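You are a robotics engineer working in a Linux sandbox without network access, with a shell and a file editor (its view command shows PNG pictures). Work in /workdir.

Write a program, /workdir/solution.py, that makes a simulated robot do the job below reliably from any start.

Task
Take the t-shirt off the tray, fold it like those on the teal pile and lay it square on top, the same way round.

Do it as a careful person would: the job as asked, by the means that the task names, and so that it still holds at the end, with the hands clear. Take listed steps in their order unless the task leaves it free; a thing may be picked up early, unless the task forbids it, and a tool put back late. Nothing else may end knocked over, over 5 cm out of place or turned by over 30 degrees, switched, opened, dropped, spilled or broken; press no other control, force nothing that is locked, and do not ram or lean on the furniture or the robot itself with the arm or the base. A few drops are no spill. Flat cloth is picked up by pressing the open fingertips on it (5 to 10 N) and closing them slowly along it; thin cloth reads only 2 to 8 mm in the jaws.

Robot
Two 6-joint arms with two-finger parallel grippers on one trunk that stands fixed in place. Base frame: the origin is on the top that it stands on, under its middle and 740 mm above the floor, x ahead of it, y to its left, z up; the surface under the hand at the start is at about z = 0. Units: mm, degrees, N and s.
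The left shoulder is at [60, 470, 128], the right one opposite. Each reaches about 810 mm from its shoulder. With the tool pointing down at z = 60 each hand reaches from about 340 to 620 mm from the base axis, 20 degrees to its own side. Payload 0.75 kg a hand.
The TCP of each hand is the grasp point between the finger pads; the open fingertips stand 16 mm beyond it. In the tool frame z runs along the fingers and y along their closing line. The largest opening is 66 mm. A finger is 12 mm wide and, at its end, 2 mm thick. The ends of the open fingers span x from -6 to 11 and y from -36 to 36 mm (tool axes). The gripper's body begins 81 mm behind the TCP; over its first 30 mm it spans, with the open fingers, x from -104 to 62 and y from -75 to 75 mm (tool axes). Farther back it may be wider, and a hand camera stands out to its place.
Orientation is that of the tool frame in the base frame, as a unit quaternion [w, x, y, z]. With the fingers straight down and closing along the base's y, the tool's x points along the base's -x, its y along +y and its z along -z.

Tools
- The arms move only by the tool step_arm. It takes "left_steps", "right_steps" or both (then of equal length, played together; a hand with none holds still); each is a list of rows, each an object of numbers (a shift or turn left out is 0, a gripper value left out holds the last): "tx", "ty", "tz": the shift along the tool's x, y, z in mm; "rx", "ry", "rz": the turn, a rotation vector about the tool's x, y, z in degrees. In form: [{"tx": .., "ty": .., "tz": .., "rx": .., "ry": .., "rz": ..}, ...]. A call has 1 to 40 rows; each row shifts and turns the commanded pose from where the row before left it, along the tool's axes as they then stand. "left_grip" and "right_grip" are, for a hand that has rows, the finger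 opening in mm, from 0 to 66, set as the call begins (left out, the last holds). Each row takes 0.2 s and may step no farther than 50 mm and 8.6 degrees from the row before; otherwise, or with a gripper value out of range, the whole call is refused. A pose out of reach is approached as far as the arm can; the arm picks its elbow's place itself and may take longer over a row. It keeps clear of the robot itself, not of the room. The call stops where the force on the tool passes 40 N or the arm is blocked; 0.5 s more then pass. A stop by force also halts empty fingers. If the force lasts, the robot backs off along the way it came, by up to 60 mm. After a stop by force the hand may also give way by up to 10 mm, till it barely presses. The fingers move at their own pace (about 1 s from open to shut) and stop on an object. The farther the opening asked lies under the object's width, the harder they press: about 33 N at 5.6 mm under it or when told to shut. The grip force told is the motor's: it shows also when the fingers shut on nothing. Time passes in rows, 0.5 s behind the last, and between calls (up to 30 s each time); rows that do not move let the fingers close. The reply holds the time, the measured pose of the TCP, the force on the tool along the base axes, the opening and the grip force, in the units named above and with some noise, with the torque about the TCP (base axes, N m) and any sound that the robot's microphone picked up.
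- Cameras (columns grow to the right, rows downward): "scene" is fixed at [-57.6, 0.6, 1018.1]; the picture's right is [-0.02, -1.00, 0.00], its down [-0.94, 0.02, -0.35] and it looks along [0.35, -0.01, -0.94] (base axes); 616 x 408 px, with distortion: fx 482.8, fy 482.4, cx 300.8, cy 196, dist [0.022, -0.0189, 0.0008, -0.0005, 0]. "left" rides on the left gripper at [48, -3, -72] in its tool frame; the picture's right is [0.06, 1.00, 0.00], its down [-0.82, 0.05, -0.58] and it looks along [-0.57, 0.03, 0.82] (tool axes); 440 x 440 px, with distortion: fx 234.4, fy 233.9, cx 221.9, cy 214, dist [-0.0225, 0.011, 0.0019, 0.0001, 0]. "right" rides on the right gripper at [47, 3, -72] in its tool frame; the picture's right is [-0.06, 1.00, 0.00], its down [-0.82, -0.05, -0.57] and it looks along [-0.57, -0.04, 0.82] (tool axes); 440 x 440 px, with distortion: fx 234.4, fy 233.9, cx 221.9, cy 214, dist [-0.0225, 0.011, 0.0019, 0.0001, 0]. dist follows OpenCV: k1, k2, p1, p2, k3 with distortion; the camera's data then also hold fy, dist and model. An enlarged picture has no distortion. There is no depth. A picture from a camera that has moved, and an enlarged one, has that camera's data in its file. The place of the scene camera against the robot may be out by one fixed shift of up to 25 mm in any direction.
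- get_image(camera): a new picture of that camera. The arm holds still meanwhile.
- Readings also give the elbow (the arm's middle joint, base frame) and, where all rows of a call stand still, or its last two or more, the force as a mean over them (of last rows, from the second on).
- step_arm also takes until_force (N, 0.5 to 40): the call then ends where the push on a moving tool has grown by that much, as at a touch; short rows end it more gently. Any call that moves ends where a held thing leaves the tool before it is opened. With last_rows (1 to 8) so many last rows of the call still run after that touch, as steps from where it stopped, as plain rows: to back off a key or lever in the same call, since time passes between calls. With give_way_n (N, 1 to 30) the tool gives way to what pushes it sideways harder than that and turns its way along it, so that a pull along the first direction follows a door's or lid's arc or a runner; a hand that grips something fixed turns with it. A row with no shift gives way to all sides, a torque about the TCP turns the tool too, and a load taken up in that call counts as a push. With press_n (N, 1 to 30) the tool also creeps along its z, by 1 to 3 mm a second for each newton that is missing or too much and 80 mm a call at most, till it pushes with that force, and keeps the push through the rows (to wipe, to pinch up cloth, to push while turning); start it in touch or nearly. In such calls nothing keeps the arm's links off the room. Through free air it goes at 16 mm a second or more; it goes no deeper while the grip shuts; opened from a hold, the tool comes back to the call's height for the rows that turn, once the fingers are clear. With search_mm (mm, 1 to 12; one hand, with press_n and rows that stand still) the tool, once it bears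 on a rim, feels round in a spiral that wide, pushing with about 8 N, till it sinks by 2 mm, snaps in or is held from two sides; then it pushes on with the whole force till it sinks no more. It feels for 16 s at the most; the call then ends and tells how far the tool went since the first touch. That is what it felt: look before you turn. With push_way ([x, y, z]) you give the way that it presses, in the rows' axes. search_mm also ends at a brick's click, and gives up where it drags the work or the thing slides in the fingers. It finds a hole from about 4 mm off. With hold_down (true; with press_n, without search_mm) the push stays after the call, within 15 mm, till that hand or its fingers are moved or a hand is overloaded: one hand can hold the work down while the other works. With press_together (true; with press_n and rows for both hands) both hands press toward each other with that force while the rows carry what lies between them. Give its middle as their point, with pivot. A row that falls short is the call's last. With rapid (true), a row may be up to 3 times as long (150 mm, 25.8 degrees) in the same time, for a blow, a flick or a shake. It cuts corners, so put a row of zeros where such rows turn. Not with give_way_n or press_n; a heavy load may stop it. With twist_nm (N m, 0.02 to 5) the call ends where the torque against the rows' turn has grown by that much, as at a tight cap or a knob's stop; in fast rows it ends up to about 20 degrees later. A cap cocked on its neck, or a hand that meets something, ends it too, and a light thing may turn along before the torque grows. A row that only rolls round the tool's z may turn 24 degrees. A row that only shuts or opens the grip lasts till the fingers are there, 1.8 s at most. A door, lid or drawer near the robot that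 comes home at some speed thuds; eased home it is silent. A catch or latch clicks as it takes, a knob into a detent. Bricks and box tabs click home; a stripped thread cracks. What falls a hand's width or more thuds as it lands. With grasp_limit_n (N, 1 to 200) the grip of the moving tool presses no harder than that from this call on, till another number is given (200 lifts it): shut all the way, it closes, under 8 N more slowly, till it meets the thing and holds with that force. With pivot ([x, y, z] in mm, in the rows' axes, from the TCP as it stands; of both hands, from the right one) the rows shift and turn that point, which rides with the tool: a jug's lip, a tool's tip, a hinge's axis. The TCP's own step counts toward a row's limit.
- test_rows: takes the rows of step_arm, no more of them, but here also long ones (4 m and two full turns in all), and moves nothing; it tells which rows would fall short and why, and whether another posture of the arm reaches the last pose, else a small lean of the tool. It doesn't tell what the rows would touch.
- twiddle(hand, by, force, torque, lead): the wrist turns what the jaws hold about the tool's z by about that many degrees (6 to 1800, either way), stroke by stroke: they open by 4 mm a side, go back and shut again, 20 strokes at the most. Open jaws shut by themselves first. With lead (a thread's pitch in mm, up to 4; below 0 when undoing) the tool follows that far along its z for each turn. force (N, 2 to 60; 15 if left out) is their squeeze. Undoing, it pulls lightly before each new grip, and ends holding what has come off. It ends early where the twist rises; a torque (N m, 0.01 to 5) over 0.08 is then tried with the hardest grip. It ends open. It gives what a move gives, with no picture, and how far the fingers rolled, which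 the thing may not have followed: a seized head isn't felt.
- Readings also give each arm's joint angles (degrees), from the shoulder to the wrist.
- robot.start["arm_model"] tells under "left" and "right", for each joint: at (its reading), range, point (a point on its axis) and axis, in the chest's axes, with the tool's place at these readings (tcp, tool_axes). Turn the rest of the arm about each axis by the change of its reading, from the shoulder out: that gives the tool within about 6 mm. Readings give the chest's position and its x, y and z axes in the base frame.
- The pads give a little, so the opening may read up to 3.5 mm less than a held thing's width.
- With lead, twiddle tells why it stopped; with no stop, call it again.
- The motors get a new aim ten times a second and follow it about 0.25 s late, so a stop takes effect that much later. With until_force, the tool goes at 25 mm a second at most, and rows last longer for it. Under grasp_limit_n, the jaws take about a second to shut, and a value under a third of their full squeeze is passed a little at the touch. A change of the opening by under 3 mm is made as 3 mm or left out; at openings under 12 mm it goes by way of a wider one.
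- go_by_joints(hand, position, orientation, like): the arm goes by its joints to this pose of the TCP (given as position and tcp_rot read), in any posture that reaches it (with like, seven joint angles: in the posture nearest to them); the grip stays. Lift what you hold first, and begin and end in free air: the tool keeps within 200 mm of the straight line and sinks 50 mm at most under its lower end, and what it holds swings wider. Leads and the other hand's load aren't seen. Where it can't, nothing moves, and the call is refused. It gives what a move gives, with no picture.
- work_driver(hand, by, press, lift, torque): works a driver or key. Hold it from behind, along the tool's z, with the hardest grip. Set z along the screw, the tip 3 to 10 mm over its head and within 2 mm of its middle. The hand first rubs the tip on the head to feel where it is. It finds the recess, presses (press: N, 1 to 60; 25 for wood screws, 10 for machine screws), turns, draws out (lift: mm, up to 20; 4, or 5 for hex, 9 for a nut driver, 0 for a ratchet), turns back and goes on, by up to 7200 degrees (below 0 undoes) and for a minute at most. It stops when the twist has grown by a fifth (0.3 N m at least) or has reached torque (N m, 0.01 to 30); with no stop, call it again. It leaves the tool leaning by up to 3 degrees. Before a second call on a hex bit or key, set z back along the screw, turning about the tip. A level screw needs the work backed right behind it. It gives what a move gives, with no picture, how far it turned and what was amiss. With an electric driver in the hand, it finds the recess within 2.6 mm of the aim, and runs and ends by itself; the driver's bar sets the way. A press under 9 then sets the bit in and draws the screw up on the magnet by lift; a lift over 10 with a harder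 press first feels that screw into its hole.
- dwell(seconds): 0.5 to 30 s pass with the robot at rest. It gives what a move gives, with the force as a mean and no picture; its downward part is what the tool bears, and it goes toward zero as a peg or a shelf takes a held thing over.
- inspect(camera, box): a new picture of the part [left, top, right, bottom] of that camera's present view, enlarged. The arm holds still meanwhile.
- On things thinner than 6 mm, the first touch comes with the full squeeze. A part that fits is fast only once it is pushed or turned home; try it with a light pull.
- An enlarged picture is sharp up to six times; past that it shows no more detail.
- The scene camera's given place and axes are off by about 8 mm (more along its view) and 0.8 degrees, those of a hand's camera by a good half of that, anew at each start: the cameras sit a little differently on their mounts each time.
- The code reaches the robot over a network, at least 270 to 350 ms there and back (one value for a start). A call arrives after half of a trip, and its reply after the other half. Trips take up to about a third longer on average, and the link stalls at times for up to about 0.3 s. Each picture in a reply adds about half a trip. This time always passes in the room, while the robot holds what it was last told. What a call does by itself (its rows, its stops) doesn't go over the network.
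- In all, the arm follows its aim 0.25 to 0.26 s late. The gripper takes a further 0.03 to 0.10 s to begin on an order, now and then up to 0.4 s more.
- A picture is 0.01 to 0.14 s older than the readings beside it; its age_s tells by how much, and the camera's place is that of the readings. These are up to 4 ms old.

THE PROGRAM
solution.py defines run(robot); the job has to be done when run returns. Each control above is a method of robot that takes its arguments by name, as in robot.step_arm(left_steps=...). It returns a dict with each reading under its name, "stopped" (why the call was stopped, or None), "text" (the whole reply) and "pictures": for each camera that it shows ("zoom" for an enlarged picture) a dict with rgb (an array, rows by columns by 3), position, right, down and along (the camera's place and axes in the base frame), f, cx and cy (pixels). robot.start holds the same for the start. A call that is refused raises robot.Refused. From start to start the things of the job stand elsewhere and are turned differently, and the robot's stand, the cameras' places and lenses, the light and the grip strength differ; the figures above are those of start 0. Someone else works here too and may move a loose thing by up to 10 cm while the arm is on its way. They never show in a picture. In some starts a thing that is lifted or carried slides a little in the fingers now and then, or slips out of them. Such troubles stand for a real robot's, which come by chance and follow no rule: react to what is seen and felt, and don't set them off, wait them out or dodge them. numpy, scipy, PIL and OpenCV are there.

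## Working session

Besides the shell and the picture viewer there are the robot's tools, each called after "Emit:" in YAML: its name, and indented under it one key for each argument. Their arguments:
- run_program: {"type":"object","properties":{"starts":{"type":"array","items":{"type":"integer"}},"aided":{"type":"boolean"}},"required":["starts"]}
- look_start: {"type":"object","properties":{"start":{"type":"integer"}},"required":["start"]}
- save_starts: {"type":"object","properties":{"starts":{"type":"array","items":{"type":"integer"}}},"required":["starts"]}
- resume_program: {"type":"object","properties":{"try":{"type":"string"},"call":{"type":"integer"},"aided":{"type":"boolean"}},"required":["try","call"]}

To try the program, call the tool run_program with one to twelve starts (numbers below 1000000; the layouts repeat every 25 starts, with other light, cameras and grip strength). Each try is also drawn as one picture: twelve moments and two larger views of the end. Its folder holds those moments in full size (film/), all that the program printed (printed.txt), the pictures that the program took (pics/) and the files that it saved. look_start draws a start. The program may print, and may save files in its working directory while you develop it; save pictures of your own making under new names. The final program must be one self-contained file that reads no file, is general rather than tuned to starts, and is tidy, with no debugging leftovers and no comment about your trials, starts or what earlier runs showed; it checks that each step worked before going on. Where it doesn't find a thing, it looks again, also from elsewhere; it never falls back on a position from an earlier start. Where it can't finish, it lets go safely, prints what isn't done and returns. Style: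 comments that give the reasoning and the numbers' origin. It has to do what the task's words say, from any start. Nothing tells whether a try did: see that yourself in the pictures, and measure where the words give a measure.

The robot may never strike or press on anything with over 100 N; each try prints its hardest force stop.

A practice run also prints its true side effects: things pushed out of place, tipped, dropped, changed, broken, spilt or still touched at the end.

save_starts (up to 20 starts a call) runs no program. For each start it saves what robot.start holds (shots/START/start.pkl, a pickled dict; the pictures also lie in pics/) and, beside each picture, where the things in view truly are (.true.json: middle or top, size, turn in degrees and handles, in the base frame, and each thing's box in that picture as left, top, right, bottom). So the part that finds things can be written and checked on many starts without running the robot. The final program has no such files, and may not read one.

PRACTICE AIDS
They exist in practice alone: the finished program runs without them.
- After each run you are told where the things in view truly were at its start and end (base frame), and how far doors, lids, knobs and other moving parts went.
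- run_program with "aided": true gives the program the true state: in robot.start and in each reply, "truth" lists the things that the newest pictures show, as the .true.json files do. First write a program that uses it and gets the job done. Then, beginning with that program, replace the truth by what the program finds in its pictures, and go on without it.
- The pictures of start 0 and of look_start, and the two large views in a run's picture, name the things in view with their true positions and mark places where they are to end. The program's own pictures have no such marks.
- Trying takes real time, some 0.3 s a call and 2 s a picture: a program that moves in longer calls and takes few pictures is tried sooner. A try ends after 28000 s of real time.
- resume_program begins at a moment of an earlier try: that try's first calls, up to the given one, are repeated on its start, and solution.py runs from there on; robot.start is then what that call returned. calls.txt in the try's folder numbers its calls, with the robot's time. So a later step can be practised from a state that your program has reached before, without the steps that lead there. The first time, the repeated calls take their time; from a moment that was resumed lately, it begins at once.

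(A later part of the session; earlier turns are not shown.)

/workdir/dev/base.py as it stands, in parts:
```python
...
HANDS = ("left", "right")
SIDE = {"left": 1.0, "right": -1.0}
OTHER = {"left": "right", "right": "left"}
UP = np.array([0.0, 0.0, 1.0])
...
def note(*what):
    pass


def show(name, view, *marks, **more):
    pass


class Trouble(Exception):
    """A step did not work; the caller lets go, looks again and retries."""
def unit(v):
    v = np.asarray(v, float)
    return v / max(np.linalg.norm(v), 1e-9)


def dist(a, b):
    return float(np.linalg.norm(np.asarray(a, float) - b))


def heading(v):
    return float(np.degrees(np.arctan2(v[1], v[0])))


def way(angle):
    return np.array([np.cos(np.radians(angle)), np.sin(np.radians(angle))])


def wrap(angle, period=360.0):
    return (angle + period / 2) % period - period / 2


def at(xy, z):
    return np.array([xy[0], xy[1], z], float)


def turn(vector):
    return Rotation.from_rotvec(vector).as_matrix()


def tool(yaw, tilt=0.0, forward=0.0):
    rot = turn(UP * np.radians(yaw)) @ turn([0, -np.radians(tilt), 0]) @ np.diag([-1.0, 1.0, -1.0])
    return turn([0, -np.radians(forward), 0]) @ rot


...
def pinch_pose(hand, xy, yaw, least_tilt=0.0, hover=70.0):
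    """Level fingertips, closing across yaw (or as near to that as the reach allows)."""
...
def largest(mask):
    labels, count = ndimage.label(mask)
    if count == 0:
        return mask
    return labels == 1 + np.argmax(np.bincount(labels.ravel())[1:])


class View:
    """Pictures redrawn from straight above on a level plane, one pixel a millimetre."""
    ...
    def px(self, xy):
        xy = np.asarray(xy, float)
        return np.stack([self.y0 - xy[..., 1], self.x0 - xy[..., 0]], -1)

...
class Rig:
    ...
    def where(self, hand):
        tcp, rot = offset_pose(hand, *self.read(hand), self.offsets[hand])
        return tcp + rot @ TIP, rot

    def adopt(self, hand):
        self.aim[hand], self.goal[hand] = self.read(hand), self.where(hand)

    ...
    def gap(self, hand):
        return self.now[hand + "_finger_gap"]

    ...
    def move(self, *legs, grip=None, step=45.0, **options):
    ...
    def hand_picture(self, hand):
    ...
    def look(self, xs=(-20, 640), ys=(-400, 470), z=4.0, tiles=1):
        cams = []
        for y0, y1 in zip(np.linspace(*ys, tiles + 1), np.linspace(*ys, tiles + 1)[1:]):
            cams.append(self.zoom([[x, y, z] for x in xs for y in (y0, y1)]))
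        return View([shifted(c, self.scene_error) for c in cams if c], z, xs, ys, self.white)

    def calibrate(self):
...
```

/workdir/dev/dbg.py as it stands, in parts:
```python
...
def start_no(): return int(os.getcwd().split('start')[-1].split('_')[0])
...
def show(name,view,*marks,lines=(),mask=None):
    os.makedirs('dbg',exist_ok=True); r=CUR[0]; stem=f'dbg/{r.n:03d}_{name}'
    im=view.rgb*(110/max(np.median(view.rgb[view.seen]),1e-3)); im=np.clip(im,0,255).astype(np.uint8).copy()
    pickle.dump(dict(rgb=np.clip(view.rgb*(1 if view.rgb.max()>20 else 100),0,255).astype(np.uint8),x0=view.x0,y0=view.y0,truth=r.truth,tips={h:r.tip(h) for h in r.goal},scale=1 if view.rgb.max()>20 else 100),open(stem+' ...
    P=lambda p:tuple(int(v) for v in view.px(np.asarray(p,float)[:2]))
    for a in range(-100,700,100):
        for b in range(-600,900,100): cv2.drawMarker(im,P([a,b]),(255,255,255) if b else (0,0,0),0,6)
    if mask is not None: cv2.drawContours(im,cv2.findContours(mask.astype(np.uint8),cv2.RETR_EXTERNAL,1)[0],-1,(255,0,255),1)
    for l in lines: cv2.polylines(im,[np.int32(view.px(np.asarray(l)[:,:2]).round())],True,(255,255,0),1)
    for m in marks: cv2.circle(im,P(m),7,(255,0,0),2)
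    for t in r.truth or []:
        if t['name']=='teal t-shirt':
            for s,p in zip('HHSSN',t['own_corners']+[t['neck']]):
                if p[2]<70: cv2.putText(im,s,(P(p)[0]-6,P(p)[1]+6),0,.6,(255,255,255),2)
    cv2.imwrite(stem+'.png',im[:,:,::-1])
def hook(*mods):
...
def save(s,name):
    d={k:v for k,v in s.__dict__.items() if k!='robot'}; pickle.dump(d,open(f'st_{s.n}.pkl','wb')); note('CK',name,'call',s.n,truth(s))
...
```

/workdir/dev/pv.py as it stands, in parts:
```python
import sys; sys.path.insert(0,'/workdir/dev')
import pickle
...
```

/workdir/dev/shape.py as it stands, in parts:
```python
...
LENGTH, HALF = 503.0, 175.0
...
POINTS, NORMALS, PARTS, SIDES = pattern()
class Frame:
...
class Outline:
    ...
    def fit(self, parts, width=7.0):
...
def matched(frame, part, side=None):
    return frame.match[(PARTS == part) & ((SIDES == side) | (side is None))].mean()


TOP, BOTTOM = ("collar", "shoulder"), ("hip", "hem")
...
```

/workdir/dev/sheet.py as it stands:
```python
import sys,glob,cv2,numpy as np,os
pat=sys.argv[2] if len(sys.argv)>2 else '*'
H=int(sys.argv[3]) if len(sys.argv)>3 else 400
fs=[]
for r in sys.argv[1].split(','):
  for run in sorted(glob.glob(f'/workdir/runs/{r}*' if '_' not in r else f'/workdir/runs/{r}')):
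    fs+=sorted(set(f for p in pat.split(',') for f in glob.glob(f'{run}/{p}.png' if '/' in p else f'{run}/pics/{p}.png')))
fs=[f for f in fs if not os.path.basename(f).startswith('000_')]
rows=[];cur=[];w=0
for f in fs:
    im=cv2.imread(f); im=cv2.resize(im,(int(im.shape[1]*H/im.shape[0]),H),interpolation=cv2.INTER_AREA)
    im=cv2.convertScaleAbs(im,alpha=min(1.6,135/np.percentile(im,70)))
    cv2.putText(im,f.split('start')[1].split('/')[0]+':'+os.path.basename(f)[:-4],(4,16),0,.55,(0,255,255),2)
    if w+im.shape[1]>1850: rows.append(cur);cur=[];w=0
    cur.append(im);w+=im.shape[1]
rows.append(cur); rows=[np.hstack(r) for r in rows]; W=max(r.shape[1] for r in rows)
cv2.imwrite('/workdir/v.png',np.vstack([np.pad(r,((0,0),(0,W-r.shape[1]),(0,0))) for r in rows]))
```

View /workdir/v.png

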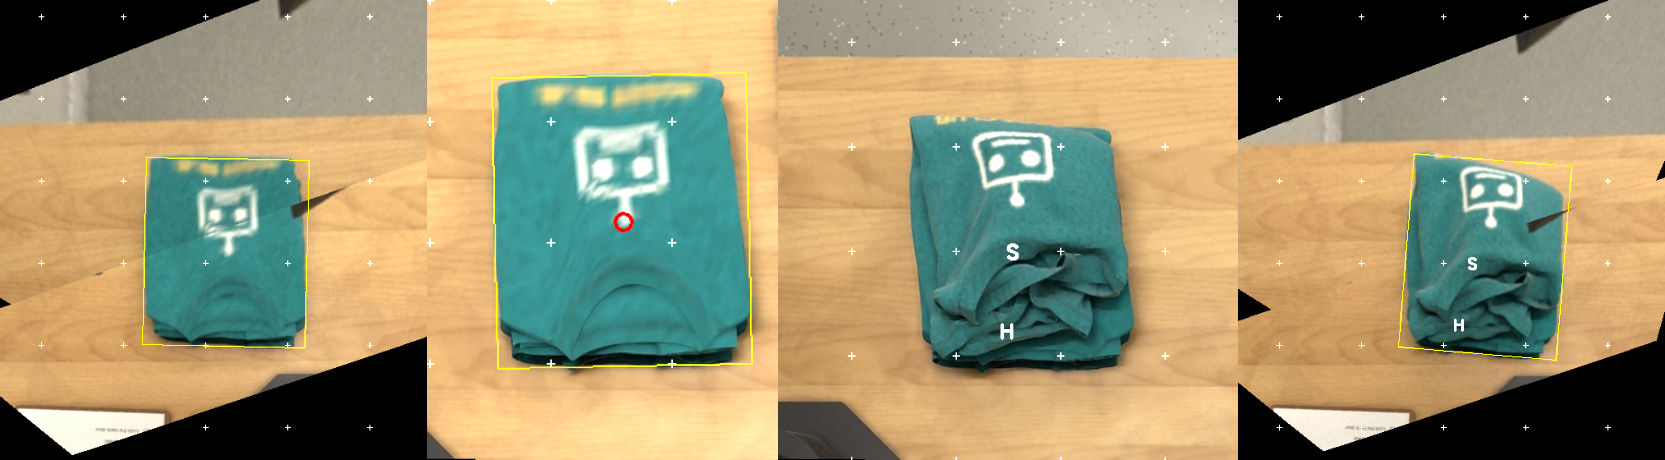

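```bash
cd /workdir; cp dev/job.py dev/job_021.py; cat > dev/job.py <<'E'
from shape import *

V = {}
PARK = {h: ([300.0, SIDE[h] * 540, 240.0], tool(0)) for h in HANDS}
MIDDLE = -45.0
PILE_LENGTH, PILE_WIDTH, PILE_TOP = 244.0, 215.0, 41.0
TRAY_ASIDE = Frame([365, -475], 0)


def pair(x, y, z, half, tilt=25.0, forward=0.0, **more):
    return {h: ([x, y + SIDE[h] * half, z], tool(-SIDE[h] * 90, tilt, forward)) for h in HANDS} | more


def rectangle(view, mask):
    box = view.xy(cv2.boxPoints(cv2.minAreaRect(view.px(view.outline(mask)).astype(np.float32))))
    a, b = sorted((box[1] - box[0], box[2] - box[1]), key=lambda edge: abs(edge[1]))
    frame = Frame(box.mean(0), wrap(heading(a), 180))
    frame.size, frame.box = np.linalg.norm([a, b], axis=1), box
    return frame


def solid(mask):
    return ndimage.binary_fill_holes(largest(ndimage.binary_closing(ndimage.binary_opening(mask, np.ones((3, 3))), np.ones((5, 5)))))


def inside(view, mask, point, margin):
    points = view.points(ndimage.distance_transform_edt(mask) >= margin)
    return points[np.argmin(np.linalg.norm(points - point, axis=1))]


def extent(uv, axis, where, band=8):
    """Least and greatest value along one axis, in a band across the other."""
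    values = uv[np.abs(uv[:, 1 - axis] - where) < band, axis]
    if not len(values):
        raise Trouble("the shirt is not where it should lie")
    return np.array([values.min(), values.max()])


class Job(Rig):
    pile = None
    floor = 10.0

    def park(self, hands=HANDS, **k):
        self.move({h: (at(self.tip(h), max(self.tip(h)[2], 120)), None) for h in hands}, {h: PARK[h] for h in hands}, **k)

    def cloth(self, view):
        uv = np.abs(self.pile.uv(np.stack([view.x, view.y], -1)))
        return solid(view.teal & ((uv[..., 0] > PILE_LENGTH / 2 + 40) | (uv[..., 1] > PILE_WIDTH / 2 + 15)))

    def printed(self, view, mask):
        inner = ndimage.binary_erosion(mask, iterations=8)
        return inner & (view.soft[..., 0] > 0.8 * view.soft[..., 1]) & (view.soft[..., 0] > 1.8 * np.median(view.soft[mask][:, 0]))

    def press(self, hands, force, shift=None, rows=6, **more):
        self.move({h: (self.tip(h) + (at(shift[h], 0) if shift else 0), None) for h in hands} | {"rows": rows}, press_n=force, **more)

    def close_on_cloth(self, hands, force=5, draw=None):
        self.press(hands, force)
        self.press(hands, force, draw, grip={h: 0 for h in hands})
        for h in hands:
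            self.adopt(h)
        self.check(hands)

    def check(self, hands=HANDS):
        if any(self.gap(h) < 0.8 for h in hands):
            raise Trouble("no cloth in the fingers")

    def approach(self, poses, opening, floor=0.0, hover=75.0):
        self.move({h: (at(self.tip(h), max(self.tip(h)[2], hover)), None) for h in poses},
                  {h: (at(xy, hover), rot) for h, (xy, rot) in poses.items()},
                  {h: (at(xy, floor + 20) - 8 * rot[:, 2] * [1, 1, 0], rot) for h, (xy, rot) in poses.items()} | {"step": 20},
                  grip={h: opening for h in poses})

    def pinch(self, spots, opening=44, floor=0.0, tilt=0.0, hover=75.0, draw=None):
        poses = {h: (xy, pinch_pose(h, xy, yaw, tilt)) for h, (xy, yaw) in spots.items()}
        if any(rot is None for _, rot in poses.values()):
            raise Trouble("out of reach")
        self.approach(poses, opening, floor, hover)
        self.close_on_cloth(spots, draw=draw)

    def release(self, hands=HANDS, opening=40):
        self.move({"rows": 2}, grip={h: opening for h in hands})

    def set_down(self):
        holding = [h for h in HANDS if 0.8 < self.gap(h) < 15]
        empty = [h for h in HANDS if h not in holding]
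        if empty:
            self.release(empty)
            self.park(empty)
        if holding and max(self.tip(h)[2] for h in holding) > 90:
            z = max(self.tip(h)[2] for h in holding)
            if len(holding) == 2:
                half = min(dist(self.tip("left"), self.tip("right")) / 2 - 15, 200)
                self.move(pair(400, MIDDLE, z, max(half, 75)), pair(200, MIDDLE, 70, max(half, 75)))
            else:
                h, = holding
                rot = tool(-SIDE[h] * 50)
                self.move({h: ([330, -SIDE[h] * 30, z], rot)}, {h: ([300, SIDE[h] * 200, 70], rot)})
        if holding:
            self.release(holding)
            self.park(holding)

    def find_tray(self):
        view = self.look((40, 560), (-450, 90), z=20)
        r, g, b = np.moveaxis(view.soft, 2, 0)
        wood = np.median(view.soft[(r > 1.25 * b) & view.seen], 0)
        grey = (b / r > 1.22 * wood[2] / wood[0]) & (b > 0.9 * wood[2]) & view.seen
        mask = largest(ndimage.binary_opening(ndimage.binary_fill_holes(grey | view.teal) & (view.x < 515), np.ones((9, 9))))
        tray = rectangle(view, mask)
        show("tray", view, lines=[tray.box])
        note("tray", tray.origin, tray.angle, tray.size)
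        return tray

    def slide_tray(self, start, *stops):
        def rim(frame, z):
            return at(frame.xy(0, 3 - self.tray.size[1] / 2), z), tool(frame.angle)
        self.move({"right": rim(start, 90)}, {"right": rim(start, 12), "step": 25}, grip={"right": 40})
        self.move(grip={"right": 0})
        self.move(*[{"right": rim(s, 15)} for s in stops], step=30)
        self.move(grip={"right": 30})
        self.move({"right": rim(stops[-1], 120)})

    def relay(self, hand, floor):
        view = self.look()
        mask = self.cloth(view)
        centre = inside(view, mask, view.points(mask).mean(0) - [15, 0], 25)
        show("heap", view, centre)
        self.pinch({hand: (centre, -SIDE[hand] * 50)}, opening=60, floor=floor, hover=120)
        rot = self.goal[hand][1]
        self.move({hand: (at(centre, 420), rot)}, {hand: ([420, 90, 380], None)}, {hand: ([420, 90, 300], None)},
                  {hand: ([150, 160, 60], None)})
        self.move(grip={hand: 50})
        self.park([hand])

    def far_end(self, view, mask, direction):
        pts = view.points(mask)
        along = pts @ direction
        end = pts[along > along.max() - 4].mean(0)
        near = pts[np.linalg.norm(pts - end, axis=1) < 45]
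        inward = unit(near.mean(0) - end)
        return end + 16 * inward, heading(inward)

    def shake_out(self, spot):
        self.pinch({"left": spot})
        rot, length = tool(-50), 535
        self.move({"left": (at(self.tip("left"), 150), None)}, {"left": ([320, 130, length + 25], rot)}, {"rows": 2},
                  {"left": ([320, 100, length - 20], rot)}, {"left": ([320, 200, length - 130], rot)}, {"left": ([320, 400, length - 330], rot)})
        self.check(["left"])
        view = self.look()
        mask = self.cloth(view)
        spot = self.far_end(view, mask, np.array([0, -1]))
        show("line", view, spot[0])
        self.pinch({"right": spot})

        def spread(x, z, half):
            return {h: ([x, SIDE[h] * half, z], tool(-SIDE[h] * 65)) for h in HANDS}

        def stretch(x, z, half):
            self.move({h: (at(self.tip(h), max(self.tip(h)[2], 110)), None) for h in HANDS}, spread(x, z, half - 45))
            self.check()
            try:
                self.move(spread(x, z, half), until_force=14)
            except Trouble:
                half = dist(self.tip("left"), self.tip("right")) / 2 - 4
            self.check()
            note("stretch", half)
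            return half

        half = stretch(420, 390, 243)
        self.move(spread(420, 340, half), spread(170, 100, half), spread(150, 34, half))
        self.check()
        view = self.look()
        mask = self.cloth(view)
        hem = Outline(view, mask).fit(BOTTOM, 8)
        note("diag", matched(hem, "hem"), matched(hem, "hip", 1), matched(hem, "hip", -1), hem.angle)
        if matched(hem, "hem") > 0.55 and max(matched(hem, "hip", s) for s in (1, -1)) > 0.7:
            show("diag", view, lines=[hem.xy(POINTS[SIDES == 1])])
        else:
            spot = self.far_end(view, mask & (view.x > 270), way(42))
            show("diag", view, spot[0])
            self.release(["left"], 50)
            self.pinch({"left": spot})
            half = stretch(400, 430, 243)
            self.move(spread(480, 400, half), spread(480, 330, half), spread(170, 60, half), spread(130, 24, half))
        self.release()
        self.park()

    def lay_out(self, view, mask, hem):
        along = V["hem"] == "along"
        depth, inset, opening = (10, 21, 32) if along else (13, 17, 30)
        corners = sorted((hem.xy(LENGTH - depth, s * (HALF - inset)) for s in (1, -1)), key=lambda p: -p[1])
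        corners = [inside(view, mask, p, 8) for p in corners]
        across = unit(corners[0] - corners[1])
        self.pinch({h: (p, hem.angle + (0 if along else 90)) for h, p in zip(HANDS, corners)}, opening=opening, tilt=0 if along else 15,
                   draw={h: -SIDE[h] * 12 * across for h in HANDS} if along else None)
        half = HALF - inset - (11 if along else -3)

        def hold(x, z, forward, roll, **more):
            if not along:
                return pair(x, MIDDLE, z, half, 25, forward) | more
            return {h: ([x, MIDDLE + SIDE[h] * half, z], turn([-SIDE[h] * np.radians(roll), 0, 0]) @ tool(0, forward)) for h in HANDS} | more

        self.move({h: (at(self.tip(h), 100), None) for h in HANDS}, hold(350, 300, 10, 10), hold(380, 540, 20, 15), {"rows": 2})
        self.check()
        end = 72 if along else 84
        self.move(hold(530, 505, 20, 15), hold(555, 420, 20, 15), hold(480, 240, 20, 15), hold(330, 85, 25, 15),
                  hold(end + 35, 42, 40 if along else 30, 20), hold(end, 28, 40 if along else 30, 20, step=20))
        self.check()
        self.release(opening=30)
        self.move(hold(end - 25, 50, 40 if along else 30, 20, step=20))
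        self.park()

    def flatten(self):
        troubles = 0
        for _ in range(V.get("tries", 10)):
            try:
                view = self.look(tiles=2)
                mask = self.cloth(view)
                outline = Outline(view, mask)
                whole, hem = outline.fit(TOP + ("waist", "hip"), 8), outline.fit(BOTTOM, 8)
                face_up = self.printed(view, mask).sum() > 500
                hips = [matched(hem, "hip", s) for s in (1, -1)]
                note("flatten", mask.sum(), "whole", np.round([whole.score, *whole.origin, whole.angle], 2).tolist(), "hem",
                     np.round([matched(hem, "hem"), *hips, hem.angle], 2).tolist(), "print", self.printed(view, mask).sum())
                show("state", view, lines=[f.xy(POINTS[SIDES == s]) for f in (whole if whole.score > 0.6 else hem,) for s in (1, -1)])
                if whole.score > 0.7 and not face_up and abs(wrap(whole.angle - 180)) < 12:
                    return view, mask, whole
                if whole.score > 0.6 and abs(wrap(hem.angle - whole.angle)) > 20:
                    hem = whole
                if troubles >= 2:
                    troubles = 0
                    self.relay("right", 0)
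                elif whole.score > 0.6 or matched(hem, "hem") > 0.55 and max(hips) > 0.7:
                    if (whole.score > 0.6 or face_up) and face_up == (abs(wrap(hem.angle)) > 90):
                        corner = hem.xy(LENGTH - 12, (HALF - 12) * (1 if face_up else -1))
                        self.shake_out((inside(view, mask, corner, 10), hem.angle + (45 if face_up else -45)))
                    else:
                        self.lay_out(view, mask, hem)
                else:
                    self.shake_out(self.far_end(view, mask, unit([270, -70])))
                troubles = 0
            except Trouble as trouble:
                note("TROUBLE", trouble)
                troubles += 1
                self.set_down()
        raise Trouble("the shirt would not lie flat")

    def smooth_sleeves(self, shirt):
        self.approach({h: (shirt.xy(135, -SIDE[h] * 135), tool(shirt.angle + SIDE[h] * 90, 0)) for h in HANDS}, 60)
        self.press(HANDS, 2)
        out = {h: -SIDE[h] * shirt.axes[1] * 100 for h in HANDS}
        if V["rake"] == "press":
            self.press(HANDS, 1, out, rows=10)
        for h in HANDS:
            self.adopt(h)
        if V["rake"] == "free":
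            self.move({h: (self.tip(h) + [0, 0, 12], None) for h in HANDS}, {h: (self.tip(h) + at(1.3 * out[h], 12), None) for h in HANDS}, step=15)
        self.park()

    def fold_side(self, own, view, mask, shirt):
        s, cross = SIDE[own], OTHER[own]
        uv = shirt.uv(view.points(mask)) * [1, -s]
        sleeve = uv[(uv[:, 0] > 70) & (uv[:, 0] < 170)]
        tip = sleeve[sleeve[:, 1] > sleeve[:, 1].max() - 20].mean(0)
        end = extent(uv, 0, 140, 15)[1]
        held = {own: tip, cross: np.array([end - 22, extent(uv, 1, end - 25)[1] - 9])}
        line = {own: 114.0, cross: 106.0}
        pull = {own: 0, cross: 0}
        note("side", own, held)
        self.pinch({own: (shirt.xy(held[own] * [1, -s]), shirt.angle + 90), cross: (shirt.xy(held[cross] * [1, -s]), s * 115)}, opening=32, tilt=30)
        floor = {h: self.tip(h)[2] for h in HANDS}
        legs = []
        for share in np.linspace(0, 1, 7)[1:]:
            leg = {}
            for h, (u, v) in held.items():
                radius = v - line[h]
                xy = shirt.xy(u + pull[h], -s * (line[h] + radius * np.cos(np.pi * share)))
                z = floor[h] + 10 + 12 * share + 0.75 * radius * np.sin(np.pi * share)
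                leg[h] = at(xy, z), tool(-s * 90, 30 * (1 - share)) if h == own else tool(s * (115 + 15 * share), 30)
            legs.append(leg)
        self.move(*legs, step=25)
        self.check()
        self.release(opening=30)
        self.park()

    def survey_pile(self, z=PILE_TOP):
        cams = []
        for x, tilt in ((190, 8), (250, 30)):
            self.move({"left": ([x, 570, 300], tool(15, tilt))}, {"rows": 2}, grip={"left": 66})
            cams.append(self.hand_picture("left"))
        view = View(cams, z, (60, 620), (330, 850), self.white)
        pile = rectangle(view, solid(view.teal))
        show("survey", view, lines=[pile.box])
        note("pile", pile.origin, pile.angle, pile.size)
        return pile

    def push_pile(self, goal):
        pile = self.pile
        s = np.sign(goal[1] - pile.origin[1])
        rot = tool(pile.angle + s * 90, 25)
        start, touch = pile.xy(0, -s * (PILE_WIDTH / 2 + 45)), pile.xy(0, -s * (PILE_WIDTH / 2 + 2))
        behind = goal + touch - pile.origin
        self.approach({"left": (start, rot)}, 66, hover=170)
        self.press(["left"], 2)
        z = self.where("left")[0][2] + 19
        self.adopt("left")
        self.move({"left": (at(start, z), rot)}, {"left": (at(touch, z), rot), "step": 15}, {"left": (at(behind, z), rot), "step": 18})
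        self.move({"left": (at(behind - [0, s * 30], z + 5), rot)}, {"left": (at(behind - [0, s * 45], 170), rot)})
        self.pile = Frame(goal, pile.angle)

    def locate_pile(self):
        x, y = self.pile.origin
        view = self.look((x - 190, x + 190), (y - 120, y + 170), z=PILE_TOP - 4)
        found = rectangle(view, solid(view.teal))
        self.pile = Frame(found.xy((found.size - [PILE_LENGTH - 8, PILE_WIDTH]) / 2), found.angle)
        show("pile", view, self.pile.origin, lines=[found.box])
        note("pile here", self.pile.origin, self.pile.angle, found.size)

    def halve(self, view, mask, shirt):
        uv = shirt.uv(view.points(mask))
        note("strip", [extent(uv, 1, u).round().tolist() for u in (60, 150, 250, 350, 440)])
        at_hem, at_top = extent(uv, 1, 440).mean(), extent(uv, 1, 80).mean()
        half, line = 70, 256
        held = {h: extent(uv, 0, at_hem - SIDE[h] * half)[1] - 16 for h in HANDS}
        note("hem", held)
        self.pinch({h: (shirt.xy(held[h], at_hem - SIDE[h] * half), shirt.angle + 90) for h in HANDS}, opening=36, tilt=33)
        floor = {h: self.tip(h)[2] for h in HANDS}

        def arc(share, beyond=0.0, up=0.0):
            leg = {}
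            for h in HANDS:
                radius = held[h] - line
                xy = shirt.xy(line + radius * np.cos(np.pi * share) - beyond, at_hem + (at_top - at_hem) * share - SIDE[h] * (half + 3 * share))
                leg[h] = at(xy, floor[h] + 10 + up + 16 * share + 0.8 * radius * np.sin(np.pi * share)), tool(shirt.angle + SIDE[h] * 90, 33)
            return leg

        self.move(*[arc(share) for share in np.linspace(0, 1, 9)[1:]], step=30)
        self.check()
        self.release(opening=30)
        self.move(arc(1, 40, 0), arc(1, 45, 60), step=15)
        self.park()

    def packet(self):
        view = self.look((180, 620), (MIDDLE - 200, MIDDLE + 200), z=12)
        mask = self.cloth(view)
        packet = rectangle(view, mask)
        show("packet", view, lines=[packet.box])
        note("packet", packet.origin, packet.angle, packet.size, "fill", mask.sum() / packet.size.prod())
        return packet, packet.uv(view.points(mask))

    def place(self, packet, uv):
        half, tilt = 72, 30
        pitch, opening, bite = V["scoop"]
        lower = opening / 2 * np.cos(np.radians(pitch))
        middle = extent(uv, 1, 50 - packet.size[0] / 2).mean()
        poses = {}
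        for h in HANDS:
            v = middle + SIDE[h] * half
            poses[h] = packet.xy(extent(uv, 0, v)[0] - 10 + lower, v), turn(UP * np.radians(packet.angle)) @ tool(-SIDE[h] * 90, tilt, pitch)
        self.approach(poses, opening, floor=opening / 2 * np.sin(np.radians(pitch)))
        self.press(HANDS, 3)
        self.press(HANDS, 3, {h: packet.axes[0] * (10 + bite) for h in HANDS}, rows=5)
        self.press(HANDS, 3, grip={h: 0 for h in HANDS})
        for h in HANDS:
            self.adopt(h)
        self.check()
        x, y = (self.tip("left") + self.tip("right"))[:2] / 2
        self.move(pair(x + 15, y, 90, half + 2, tilt, pitch), pair(x + 70, y, 210, half + 2, tilt, pitch / 2), pair(x + 70, y, 330, half + 2, tilt), step=30)
        self.check()
        length = PILE_LENGTH - V["held"]

        def over(d, height, inward=tilt, **more):
            return {h: (at(self.pile.xy(d - PILE_LENGTH / 2, SIDE[h] * (half + 2)), self.floor + PILE_TOP + height),
                        tool(self.pile.angle - SIDE[h] * 90, inward + (8 if h == "right" else 0))) for h in HANDS} | more

        self.move(over(-40, length + 45), over(-40, length - 12), {"rows": 2}, step=25)
        self.check()
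        show("hang", self.look((60, 520), (0, 420), z=PILE_TOP))
        self.move(over(20, length - 50), over(75, length - 95), over(140, 70), over(length - 25, 32), over(length, 20), step=15)
        self.check()
        self.release(opening=34)
        self.move(over(length + 45, 22), over(length + 50, 80), step=15)
        self.park()
E
cat > solution.py <<'E'
import sys,traceback; sys.path.insert(0,'/workdir/dev')
import base,job,dbg
from job import *
dbg.hook(base,job)
def run(robot):
    try: go(robot)
    except Exception: dbg.note(traceback.format_exc())
def go(robot):
    k=[0,1,3,7,9,13,15,18,21,22,24,28].index(dbg.start_no())
    V.update(hem=['along','across'][k%2],rake=['press','press','free','free','press',None][k%6],scoop=[(35,46,8),(45,50,12),(0,36,2)][k%3],held=24,tries=5)
    j=Job(robot); dbg.note(V); j.calibrate(); j.park(grip={h:50 for h in HANDS})
    j.home=j.pile=j.survey_pile(); j.park(['left'])
    j.relay('right',25)
    j.tray=j.find_tray()
    j.slide_tray(j.tray,Frame([365,j.tray.origin[1]-40],0),TRAY_ASIDE); j.park(['right']); dbg.save(j,'tray')
    view,mask,shirt=j.flatten(); j.shirt=shirt; dbg.save(j,'flat')
    if V['rake']:
        j.smooth_sleeves(shirt); view=j.look(); mask=j.cloth(view); j.shirt=shirt=Outline(view,mask).fit(TOP+("waist","hip"),8); dbg.show('raked',view); dbg.save(j,'raked')
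    for h in HANDS:
        j.fold_side(h,view,mask,shirt); view=j.look(); mask=j.cloth(view); dbg.show('side',view)
    dbg.save(j,'sides')
    j.halve(view,mask,shirt); pk=j.packet(); dbg.save(j,'half')
    j.push_pile(np.array([310,pk[0].box[:,1].max()+30+PILE_WIDTH/2])); j.park(['left']); j.locate_pile(); dbg.note([(t['centre'],t['yaw']) for t in j.truth if 'folded' in t['name']]); dbg.save(j,'pile')
    j.place(*pk)
    dbg.show('placed',j.look((130,500),(30,400),z=60)); dbg.note([t for t in j.truth if t['name']=='teal t-shirt']); dbg.save(j,'placed')
    j.push_pile(j.home.origin); j.survey_pile(60); j.park(['left']); dbg.save(j,'back')
    j.slide_tray(TRAY_ASIDE,Frame([365,j.tray.origin[1]-40],0),j.tray); j.park(['right']); j.find_tray()
E
python3 -c "
import sys; sys.path.insert(0,'dev')
from job import *
print(turn([-np.radians(20),0,0])@tool(0,30)[:,2], tool(180+90,0).round(2), tool(-90).round(2))"
```

```text
[ 0.5        -0.29619813 -0.81379768] [[ 0.  1.  0.]
 [ 1. -0.  0.]
 [ 0.  0. -1.]] [[-0.  1.  0.]
 [ 1.  0.  0.]
 [ 0.  0. -1.]]
```

```bash
cd /workdir; sed -i 's/(0,36,2)/(0,44,-10)/' solution.py
```

```text
(no output)
```

Emit:
run_program:
  starts: [0,1,3,7,9,13,15,18,21,22,24,28]
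  aided: true

```text
start 0: the program ran to its end; ended at 320 s after 115 calls; force stops 0; side effects: club pile was pushed out of place; club pile was pushed out of place; club shirt is still touched; picture: runs/022_start0/film.png
truly, at the start (base frame, mm): teal t-shirt middle [270.0, -184.0, 32.0], its own corners (two of the hem, then the upper outer ends) [[349.0, -265.0, 6.0], [291.0, -127.0, 5.0], [286.0, -146.0, 24.0], [277.0, -273.0, 5.0]], the middle of its top edge [213.0, -143.0, 9.0], 21% lying open; folded teal t-shirt middle [321.0, 583.0, 31.0], turned 91.0 degrees; folded teal t-shirt middle [313.0, 578.0, 10.0], turned 89.0 degrees; laundry tray middle [268.0, -184.0, 11.0], turned 71.0 degrees
truly, at the end (base frame, mm): teal t-shirt middle [333.0, 286.0, 49.0], its own corners (two of the hem, then the upper outer ends) [[253.0, 200.0, 37.0], [257.0, 364.0, 35.0], [301.0, 274.0, 58.0], [251.0, 292.0, 44.0]], the middle of its top edge [201.0, 320.0, 33.0], 27% lying open; folded teal t-shirt middle [313.0, 224.0, 21.0], turned 90.0 degrees; folded teal t-shirt middle [320.0, 433.0, 10.0], turned 83.0 degrees

start 1: the program ran to its end; ended at 193 s after 81 calls; force stops 0; side effects: club shirt is still touched; picture: runs/022_start1/film.png
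truly, at the start (base frame, mm): teal t-shirt middle [311.0, -200.0, 32.0], its own corners (two of the hem, then the upper outer ends) [[416.0, -242.0, 6.0], [308.0, -139.0, 5.0], [311.0, -158.0, 24.0], [353.0, -278.0, 5.0]], the middle of its top edge [242.0, -184.0, 9.0], 21% lying open; folded teal t-shirt middle [321.0, 583.0, 31.0], turned 91.0 degrees; folded teal t-shirt middle [313.0, 578.0, 10.0], turned 89.0 degrees; laundry tray middle [309.0, -200.0, 11.0], turned 95.0 degrees
truly, at the end (base frame, mm): teal t-shirt middle [319.0, -59.0, 4.0], its own corners (two of the hem, then the upper outer ends) [[76.0, -215.0, 17.0], [153.0, 83.0, 26.0], [417.0, 168.0, 10.0], [457.0, -254.0, 20.0]], the middle of its top edge [525.0, -55.0, -1.0], 84% lying open; folded teal t-shirt middle [313.0, 578.0, 10.0], turned 89.0 degrees; folded teal t-shirt middle [321.0, 583.0, 31.0], turned 91.0 degrees

start 3: the program ran to its end; ended at 249 s after 98 calls; force stops 0; side effects: none; picture: runs/022_start3/film.png
truly, at the start (base frame, mm): teal t-shirt middle [271.0, -178.0, 32.0], its own corners (two of the hem, then the upper outer ends) [[347.0, -262.0, 6.0], [294.0, -122.0, 5.0], [288.0, -141.0, 24.0], [274.0, -267.0, 5.0]], the middle of its top edge [215.0, -134.0, 9.0], 21% lying open; folded teal t-shirt middle [321.0, 583.0, 31.0], turned 91.0 degrees; folded teal t-shirt middle [313.0, 578.0, 10.0], turned 89.0 degrees; laundry tray middle [268.0, -178.0, 11.0], turned 69.0 degrees
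truly, at the end (base frame, mm): teal t-shirt middle [281.0, 107.0, 21.0], its own corners (two of the hem, then the upper outer ends) [[221.0, 79.0, 2.0], [281.0, 136.0, 4.0], [403.0, 134.0, 16.0], [395.0, 73.0, 1.0]], the middle of its top edge [415.0, 40.0, 2.0], 26% lying open; folded teal t-shirt middle [321.0, 583.0, 31.0], turned 91.0 degrees; folded teal t-shirt middle [313.0, 578.0, 10.0], turned 89.0 degrees; laundry tray middle [358.0, -473.0, 11.0], turned 88.0 degrees

start 7: the program ran to its end; ended at 335 s after 119 calls; force stops 0; side effects: none; picture: runs/022_start7/film.png
truly, at the start (base frame, mm): teal t-shirt middle [265.0, -204.0, 32.0], its own corners (two of the hem, then the upper outer ends) [[339.0, -289.0, 6.0], [290.0, -148.0, 5.0], [284.0, -167.0, 24.0], [266.0, -293.0, 5.0]], the middle of its top edge [211.0, -158.0, 9.0], 21% lying open; folded teal t-shirt middle [321.0, 583.0, 31.0], turned 91.0 degrees; folded teal t-shirt middle [313.0, 578.0, 10.0], turned 89.0 degrees; laundry tray middle [263.0, -203.0, 11.0], turned 67.0 degrees
truly, at the end (base frame, mm): teal t-shirt middle [194.0, 50.0, 14.0], its own corners (two of the hem, then the upper outer ends) [[184.0, -7.0, 37.0], [170.0, -161.0, 8.0], [278.0, 111.0, 19.0], [369.0, 135.0, 1.0]], the middle of its top edge [168.0, 222.0, 6.0], 38% lying open; folded teal t-shirt middle [321.0, 583.0, 31.0], turned 91.0 degrees; folded teal t-shirt middle [313.0, 578.0, 10.0], turned 89.0 degrees; laundry tray middle [360.0, -474.0, 11.0], turned 91.0 degrees

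start 9: the program ran to its end; ended at 263 s after 101 calls; force stops 0; side effects: none; picture: runs/022_start9/film.png
truly, at the start (base frame, mm): teal t-shirt middle [264.0, -205.0, 32.0], its own corners (two of the hem, then the upper outer ends) [[371.0, -240.0, 6.0], [257.0, -145.0, 5.0], [261.0, -164.0, 24.0], [310.0, -281.0, 5.0]], the middle of its top edge [194.0, -194.0, 9.0], 21% lying open; folded teal t-shirt middle [321.0, 583.0, 31.0], turned 91.0 degrees; folded teal t-shirt middle [313.0, 578.0, 10.0], turned 89.0 degrees; laundry tray middle [262.0, -206.0, 11.0], turned 98.0 degrees
truly, at the end (base frame, mm): teal t-shirt middle [275.0, -56.0, 8.0], its own corners (two of the hem, then the upper outer ends) [[60.0, 81.0, 2.0], [295.0, 103.0, 2.0], [530.0, -114.0, -23.0], [94.0, -162.0, 22.0]], the middle of its top edge [315.0, -244.0, 2.0], 73% lying open; folded teal t-shirt middle [321.0, 583.0, 31.0], turned 91.0 degrees; folded teal t-shirt middle [313.0, 578.0, 10.0], turned 89.0 degrees; laundry tray middle [363.0, -471.0, 11.0], turned 89.0 degrees

start 13: the program ran to its end; ended at 259 s after 100 calls; force stops 0; side effects: none; picture: runs/022_start13/film.png
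truly, at the start (base frame, mm): teal t-shirt middle [297.0, -231.0, 32.0], its own corners (two of the hem, then the upper outer ends) [[406.0, -260.0, 6.0], [286.0, -172.0, 5.0], [291.0, -190.0, 24.0], [348.0, -304.0, 5.0]], the middle of its top edge [226.0, -225.0, 9.0], 21% lying open; folded teal t-shirt middle [321.0, 583.0, 31.0], turned 91.0 degrees; folded teal t-shirt middle [313.0, 578.0, 10.0], turned 89.0 degrees; laundry tray middle [295.0, -232.0, 11.0], turned 102.0 degrees
truly, at the end (base frame, mm): teal t-shirt middle [273.0, 17.0, 9.0], its own corners (two of the hem, then the upper outer ends) [[412.0, -150.0, 10.0], [423.0, 162.0, 5.0], [187.0, 252.0, 27.0], [176.0, -211.0, 5.0]], the middle of its top edge [289.0, 30.0, 13.0], 57% lying open; folded teal t-shirt middle [321.0, 583.0, 31.0], turned 91.0 degrees; folded teal t-shirt middle [313.0, 578.0, 10.0], turned 89.0 degrees; laundry tray middle [360.0, -474.0, 11.0], turned 88.0 degrees

start 15: the program ran to its end; ended at 222 s after 94 calls; force stops 0; side effects: none; picture: runs/022_start15/film.png
truly, at the start (base frame, mm): teal t-shirt middle [272.0, -146.0, 32.0], its own corners (two of the hem, then the upper outer ends) [[367.0, -206.0, 6.0], [280.0, -86.0, 5.0], [279.0, -105.0, 24.0], [298.0, -231.0, 5.0]], the middle of its top edge [207.0, -118.0, 9.0], 21% lying open; folded teal t-shirt middle [321.0, 583.0, 31.0], turned 91.0 degrees; folded teal t-shirt middle [313.0, 578.0, 10.0], turned 89.0 degrees; laundry tray middle [270.0, -146.0, 11.0], turned 84.0 degrees
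truly, at the end (base frame, mm): teal t-shirt middle [264.0, -18.0, 6.0], its own corners (two of the hem, then the upper outer ends) [[83.0, -198.0, 18.0], [90.0, 100.0, 6.0], [318.0, 98.0, 1.0], [431.0, -238.0, 13.0]], the middle of its top edge [472.0, 41.0, 2.0], 80% lying open; folded teal t-shirt middle [321.0, 583.0, 31.0], turned 91.0 degrees; folded teal t-shirt middle [313.0, 578.0, 10.0], turned 89.0 degrees; laundry tray middle [351.0, -476.0, 11.0], turned 90.0 degrees

start 18: the program ran to its end; ended at 303 s after 113 calls; force stops 0; side effects: none; picture: runs/022_start18/film.png
truly, at the start (base frame, mm): teal t-shirt middle [297.0, -144.0, 32.0], its own corners (two of the hem, then the upper outer ends) [[401.0, -189.0, 6.0], [295.0, -84.0, 5.0], [297.0, -103.0, 24.0], [337.0, -224.0, 5.0]], the middle of its top edge [228.0, -128.0, 9.0], 21% lying open; folded teal t-shirt middle [321.0, 583.0, 31.0], turned 91.0 degrees; folded teal t-shirt middle [313.0, 578.0, 10.0], turned 89.0 degrees; laundry tray middle [295.0, -145.0, 11.0], turned 93.0 degrees
truly, at the end (base frame, mm): teal t-shirt middle [293.0, -25.0, 5.0], its own corners (two of the hem, then the upper outer ends) [[119.0, -209.0, 17.0], [119.0, 95.0, 9.0], [414.0, 191.0, 7.0], [457.0, -166.0, 15.0]], the middle of its top edge [504.0, 11.0, 2.0], 82% lying open; folded teal t-shirt middle [321.0, 583.0, 31.0], turned 91.0 degrees; folded teal t-shirt middle [313.0, 578.0, 10.0], turned 89.0 degrees; laundry tray middle [352.0, -474.0, 11.0], turned 93.0 degrees

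start 21: the program ran to its end; ended at 214 s after 89 calls; force stops 1, the hardest at 40 N; side effects: none; picture: runs/022_start21/film.png
truly, at the start (base frame, mm): teal t-shirt middle [262.0, -160.0, 32.0], its own corners (two of the hem, then the upper outer ends) [[372.0, -182.0, 6.0], [247.0, -101.0, 5.0], [253.0, -119.0, 24.0], [316.0, -230.0, 5.0]], the middle of its top edge [190.0, -157.0, 9.0], 21% lying open; folded teal t-shirt middle [321.0, 583.0, 31.0], turned 91.0 degrees; folded teal t-shirt middle [313.0, 578.0, 10.0], turned 89.0 degrees; laundry tray middle [259.0, -161.0, 11.0], turned 105.0 degrees
truly, at the end (base frame, mm): teal t-shirt middle [281.0, 121.0, 23.0], its own corners (two of the hem, then the upper outer ends) [[325.0, 128.0, 4.0], [285.0, 31.0, 1.0], [318.0, 63.0, 3.0], [405.0, 154.0, 2.0]], the middle of its top edge [346.0, 20.0, 8.0], 25% lying open; folded teal t-shirt middle [321.0, 583.0, 31.0], turned 91.0 degrees; folded teal t-shirt middle [313.0, 578.0, 10.0], turned 89.0 degrees; laundry tray middle [366.0, -475.0, 11.0], turned 88.0 degrees

start 22: the program ran to its end; ended at 227 s after 89 calls; force stops 0; side effects: none; picture: runs/022_start22/film.png
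truly, at the start (base frame, mm): teal t-shirt middle [306.0, -166.0, 32.0], its own corners (two of the hem, then the upper outer ends) [[411.0, -208.0, 6.0], [303.0, -106.0, 5.0], [306.0, -125.0, 24.0], [348.0, -245.0, 5.0]], the middle of its top edge [237.0, -151.0, 9.0], 21% lying open; folded teal t-shirt middle [321.0, 583.0, 31.0], turned 91.0 degrees; folded teal t-shirt middle [313.0, 578.0, 10.0], turned 89.0 degrees; laundry tray middle [304.0, -167.0, 11.0], turned 95.0 degrees
truly, at the end (base frame, mm): teal t-shirt middle [256.0, 141.0, 24.0], its own corners (two of the hem, then the upper outer ends) [[256.0, 203.0, 41.0], [374.0, 167.0, 2.0], [418.0, 171.0, 10.0], [292.0, 64.0, 1.0]], the middle of its top edge [346.0, 81.0, 35.0], 27% lying open; folded teal t-shirt middle [321.0, 583.0, 31.0], turned 91.0 degrees; folded teal t-shirt middle [313.0, 578.0, 10.0], turned 89.0 degrees; laundry tray middle [359.0, -468.0, 11.0], turned 92.0 degrees

start 24: the program ran to its end; ended at 303 s after 115 calls; force stops 0; side effects: none; picture: runs/022_start24/film.png
truly, at the start (base frame, mm): teal t-shirt middle [275.0, -197.0, 32.0], its own corners (two of the hem, then the upper outer ends) [[371.0, -257.0, 6.0], [283.0, -137.0, 5.0], [282.0, -156.0, 24.0], [303.0, -282.0, 5.0]], the middle of its top edge [210.0, -170.0, 9.0], 21% lying open; folded teal t-shirt middle [321.0, 583.0, 31.0], turned 91.0 degrees; folded teal t-shirt middle [313.0, 578.0, 10.0], turned 89.0 degrees; laundry tray middle [273.0, -197.0, 11.0], turned 85.0 degrees
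truly, at the end (base frame, mm): teal t-shirt middle [266.0, 41.0, 16.0], its own corners (two of the hem, then the upper outer ends) [[275.0, 43.0, 47.0], [172.0, -208.0, 2.0], [361.0, 129.0, 36.0], [433.0, 164.0, 8.0]], the middle of its top edge [199.0, 202.0, 2.0], 36% lying open; folded teal t-shirt middle [321.0, 583.0, 31.0], turned 91.0 degrees; folded teal t-shirt middle [313.0, 578.0, 10.0], turned 89.0 degrees; laundry tray middle [336.0, -471.0, 11.0], turned 94.0 degrees

start 28: the program ran to its end; ended at 259 s after 99 calls; force stops 0; side effects: none; picture: runs/022_start28/film.png
truly, at the start (base frame, mm): teal t-shirt middle [271.0, -178.0, 32.0], its own corners (two of the hem, then the upper outer ends) [[347.0, -262.0, 6.0], [294.0, -122.0, 5.0], [288.0, -141.0, 24.0], [274.0, -267.0, 5.0]], the middle of its top edge [215.0, -134.0, 9.0], 21% lying open; folded teal t-shirt middle [321.0, 583.0, 31.0], turned 91.0 degrees; folded teal t-shirt middle [313.0, 578.0, 10.0], turned 89.0 degrees; laundry tray middle [268.0, -178.0, 11.0], turned 69.0 degrees
truly, at the end (base frame, mm): teal t-shirt middle [334.0, -23.0, 3.0], its own corners (two of the hem, then the upper outer ends) [[100.0, -217.0, 2.0], [63.0, 120.0, 5.0], [457.0, 172.0, 5.0], [491.0, -181.0, 20.0]], the middle of its top edge [540.0, 0.0, -23.0], 91% lying open; folded teal t-shirt middle [321.0, 583.0, 31.0], turned 91.0 degrees; folded teal t-shirt middle [313.0, 578.0, 10.0], turned 89.0 degrees; laundry tray middle [346.0, -472.0, 11.0], turned 88.0 degrees
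```

```bash
cd /workdir; for s in 0 1 3 7 9 13 15 18 21 22 24 28; do echo "== $s"; grep -E 'TROUBLE|Trouble|Error|stretch|CK|hem.:' runs/022_start$s/log.txt | grep -v 'raise' | cut -c1-110 | sed 's/{.own.*//' | tr '\n' '|' | sed 's/ [0-9]*s [0-9]*r\]/]/g'; echo; done; python3 dev/sheet.py 022 'dbg/*state' 160
```

```text
== 0
[0] {'hem': 'along', 'rake': 'press', 'scoop': (35, 46, 8), 'held': 24, 'tries': 5}|[38] CK tray call 38 |[50] stretch 193.0538986982715|[58] stretch 227.35287658009653|[73] CK flat call 73 |[78] CK raked call 78 |[92] CK sides call 92 |[100] CK half call 100 |[106] CK pile call 106 |base.Trouble: the right hand can't reach [456. 213.  73.]|
== 1
[0] {'hem': 'across', 'rake': 'press', 'scoop': (45, 50, 12), 'held': 24, 'tries': 5}|[38] CK tray call 38 |[50] stretch 190.57956890987444|[58] stretch 191.53594270280618|[73] CK flat call 73 |[78] CK raked call 78 |base.Trouble: no cloth in the fingers|
== 3
[0] {'hem': 'along', 'rake': 'free', 'scoop': (0, 44, -10), 'held': 24, 'tries': 5}|[38] CK tray call 38 |[50] stretch 191.44940307055572|[58] stretch 243|[77] TROUBLE an arm fell short of its way|[85] TROUBLE no cloth in the fingers|base.Trouble: the shirt would not lie flat|
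== 7
[0] {'hem': 'across', 'rake': 'free', 'scoop': (35, 46, 8), 'held': 24, 'tries': 5}|[38] CK tray call 38 |[50] stretch 191.99087719975324|[86] stretch 188.21878066356584|[92] TROUBLE no cloth in the fingers|[108] stretch 243|[116] stretch 243|base.Trouble: the shirt would not lie flat|
== 9
[0] {'hem': 'along', 'rake': 'press', 'scoop': (45, 50, 12), 'held': 24, 'tries': 5}|[38] CK tray call 38 |[50] stretch 189.2985396722306|[58] stretch 208.5738121244453|[97] TROUBLE stopped in row 4 (left hand): the held thing left the tool; the commanded pose is now |base.Trouble: the shirt would not lie flat|
== 13
[0] {'hem': 'across', 'rake': None, 'scoop': (0, 44, -10), 'held': 24, 'tries': 5}|[38] CK tray call 38 |[50] stretch 203.69753860698978|[96] stretch 189.44848626049207|base.Trouble: the shirt would not lie flat|
== 15
[0] {'hem': 'along', 'rake': 'press', 'scoop': (35, 46, 8), 'held': 24, 'tries': 5}|[38] CK tray call 38 |[50] stretch 216.7492432510167|[58] stretch 193.51159629034484|[66] TROUBLE no cloth in the fingers|[92] TROUBLE out of reach|base.Trouble: the shirt would not lie flat|
== 18
[0] {'hem': 'across', 'rake': 'press', 'scoop': (45, 50, 12), 'held': 24, 'tries': 5}|[38] CK tray call 38 |[50] stretch 191.29658536195416|[56] TROUBLE no cloth in the fingers|[82] stretch 185.48954708418287|[90] stretch 194.4629213173287|base.Trouble: the shirt would not lie flat|
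== 21
[0] {'hem': 'along', 'rake': 'free', 'scoop': (0, 44, -10), 'held': 24, 'tries': 5}|[38] CK tray call 38 |[50] stretch 192.72234490432308|[58] stretch 243|[59] TROUBLE stopped in row 13 (right hand): the force on the tool passed its limit at 40 N (the rea|[74] TROUBLE out of reach|[78] TROUBLE out of reach|base.Trouble: the shirt would not lie flat|
== 22
[0] {'hem': 'across', 'rake': 'free', 'scoop': (35, 46, 8), 'held': 24, 'tries': 5}|[38] CK tray call 38 |[50] stretch 199.84969217687947|[69] TROUBLE no cloth in the fingers|[76] TROUBLE no cloth in the fingers|base.Trouble: the shirt would not lie flat|
== 24
[0] {'hem': 'along', 'rake': 'press', 'scoop': (45, 50, 12), 'held': 24, 'tries': 5}|[38] CK tray call 38 |[50] stretch 211.7477114060532|[58] stretch 243|[87] TROUBLE no cloth in the fingers|[104] stretch 201.1372448281879|[112] stretch 194.0628896928523|base.Trouble: the shirt would not lie flat|
== 28
[0] {'hem': 'across', 'rake': None, 'scoop': (0, 44, -10), 'held': 24, 'tries': 5}|[38] CK tray call 38 |[50] stretch 198.20959447991783|[58] stretch 202.8271751883649|[86] TROUBLE no cloth in the fingers|[95] TROUBLE no cloth in the fingers|base.Trouble: the shirt would not lie flat|
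```

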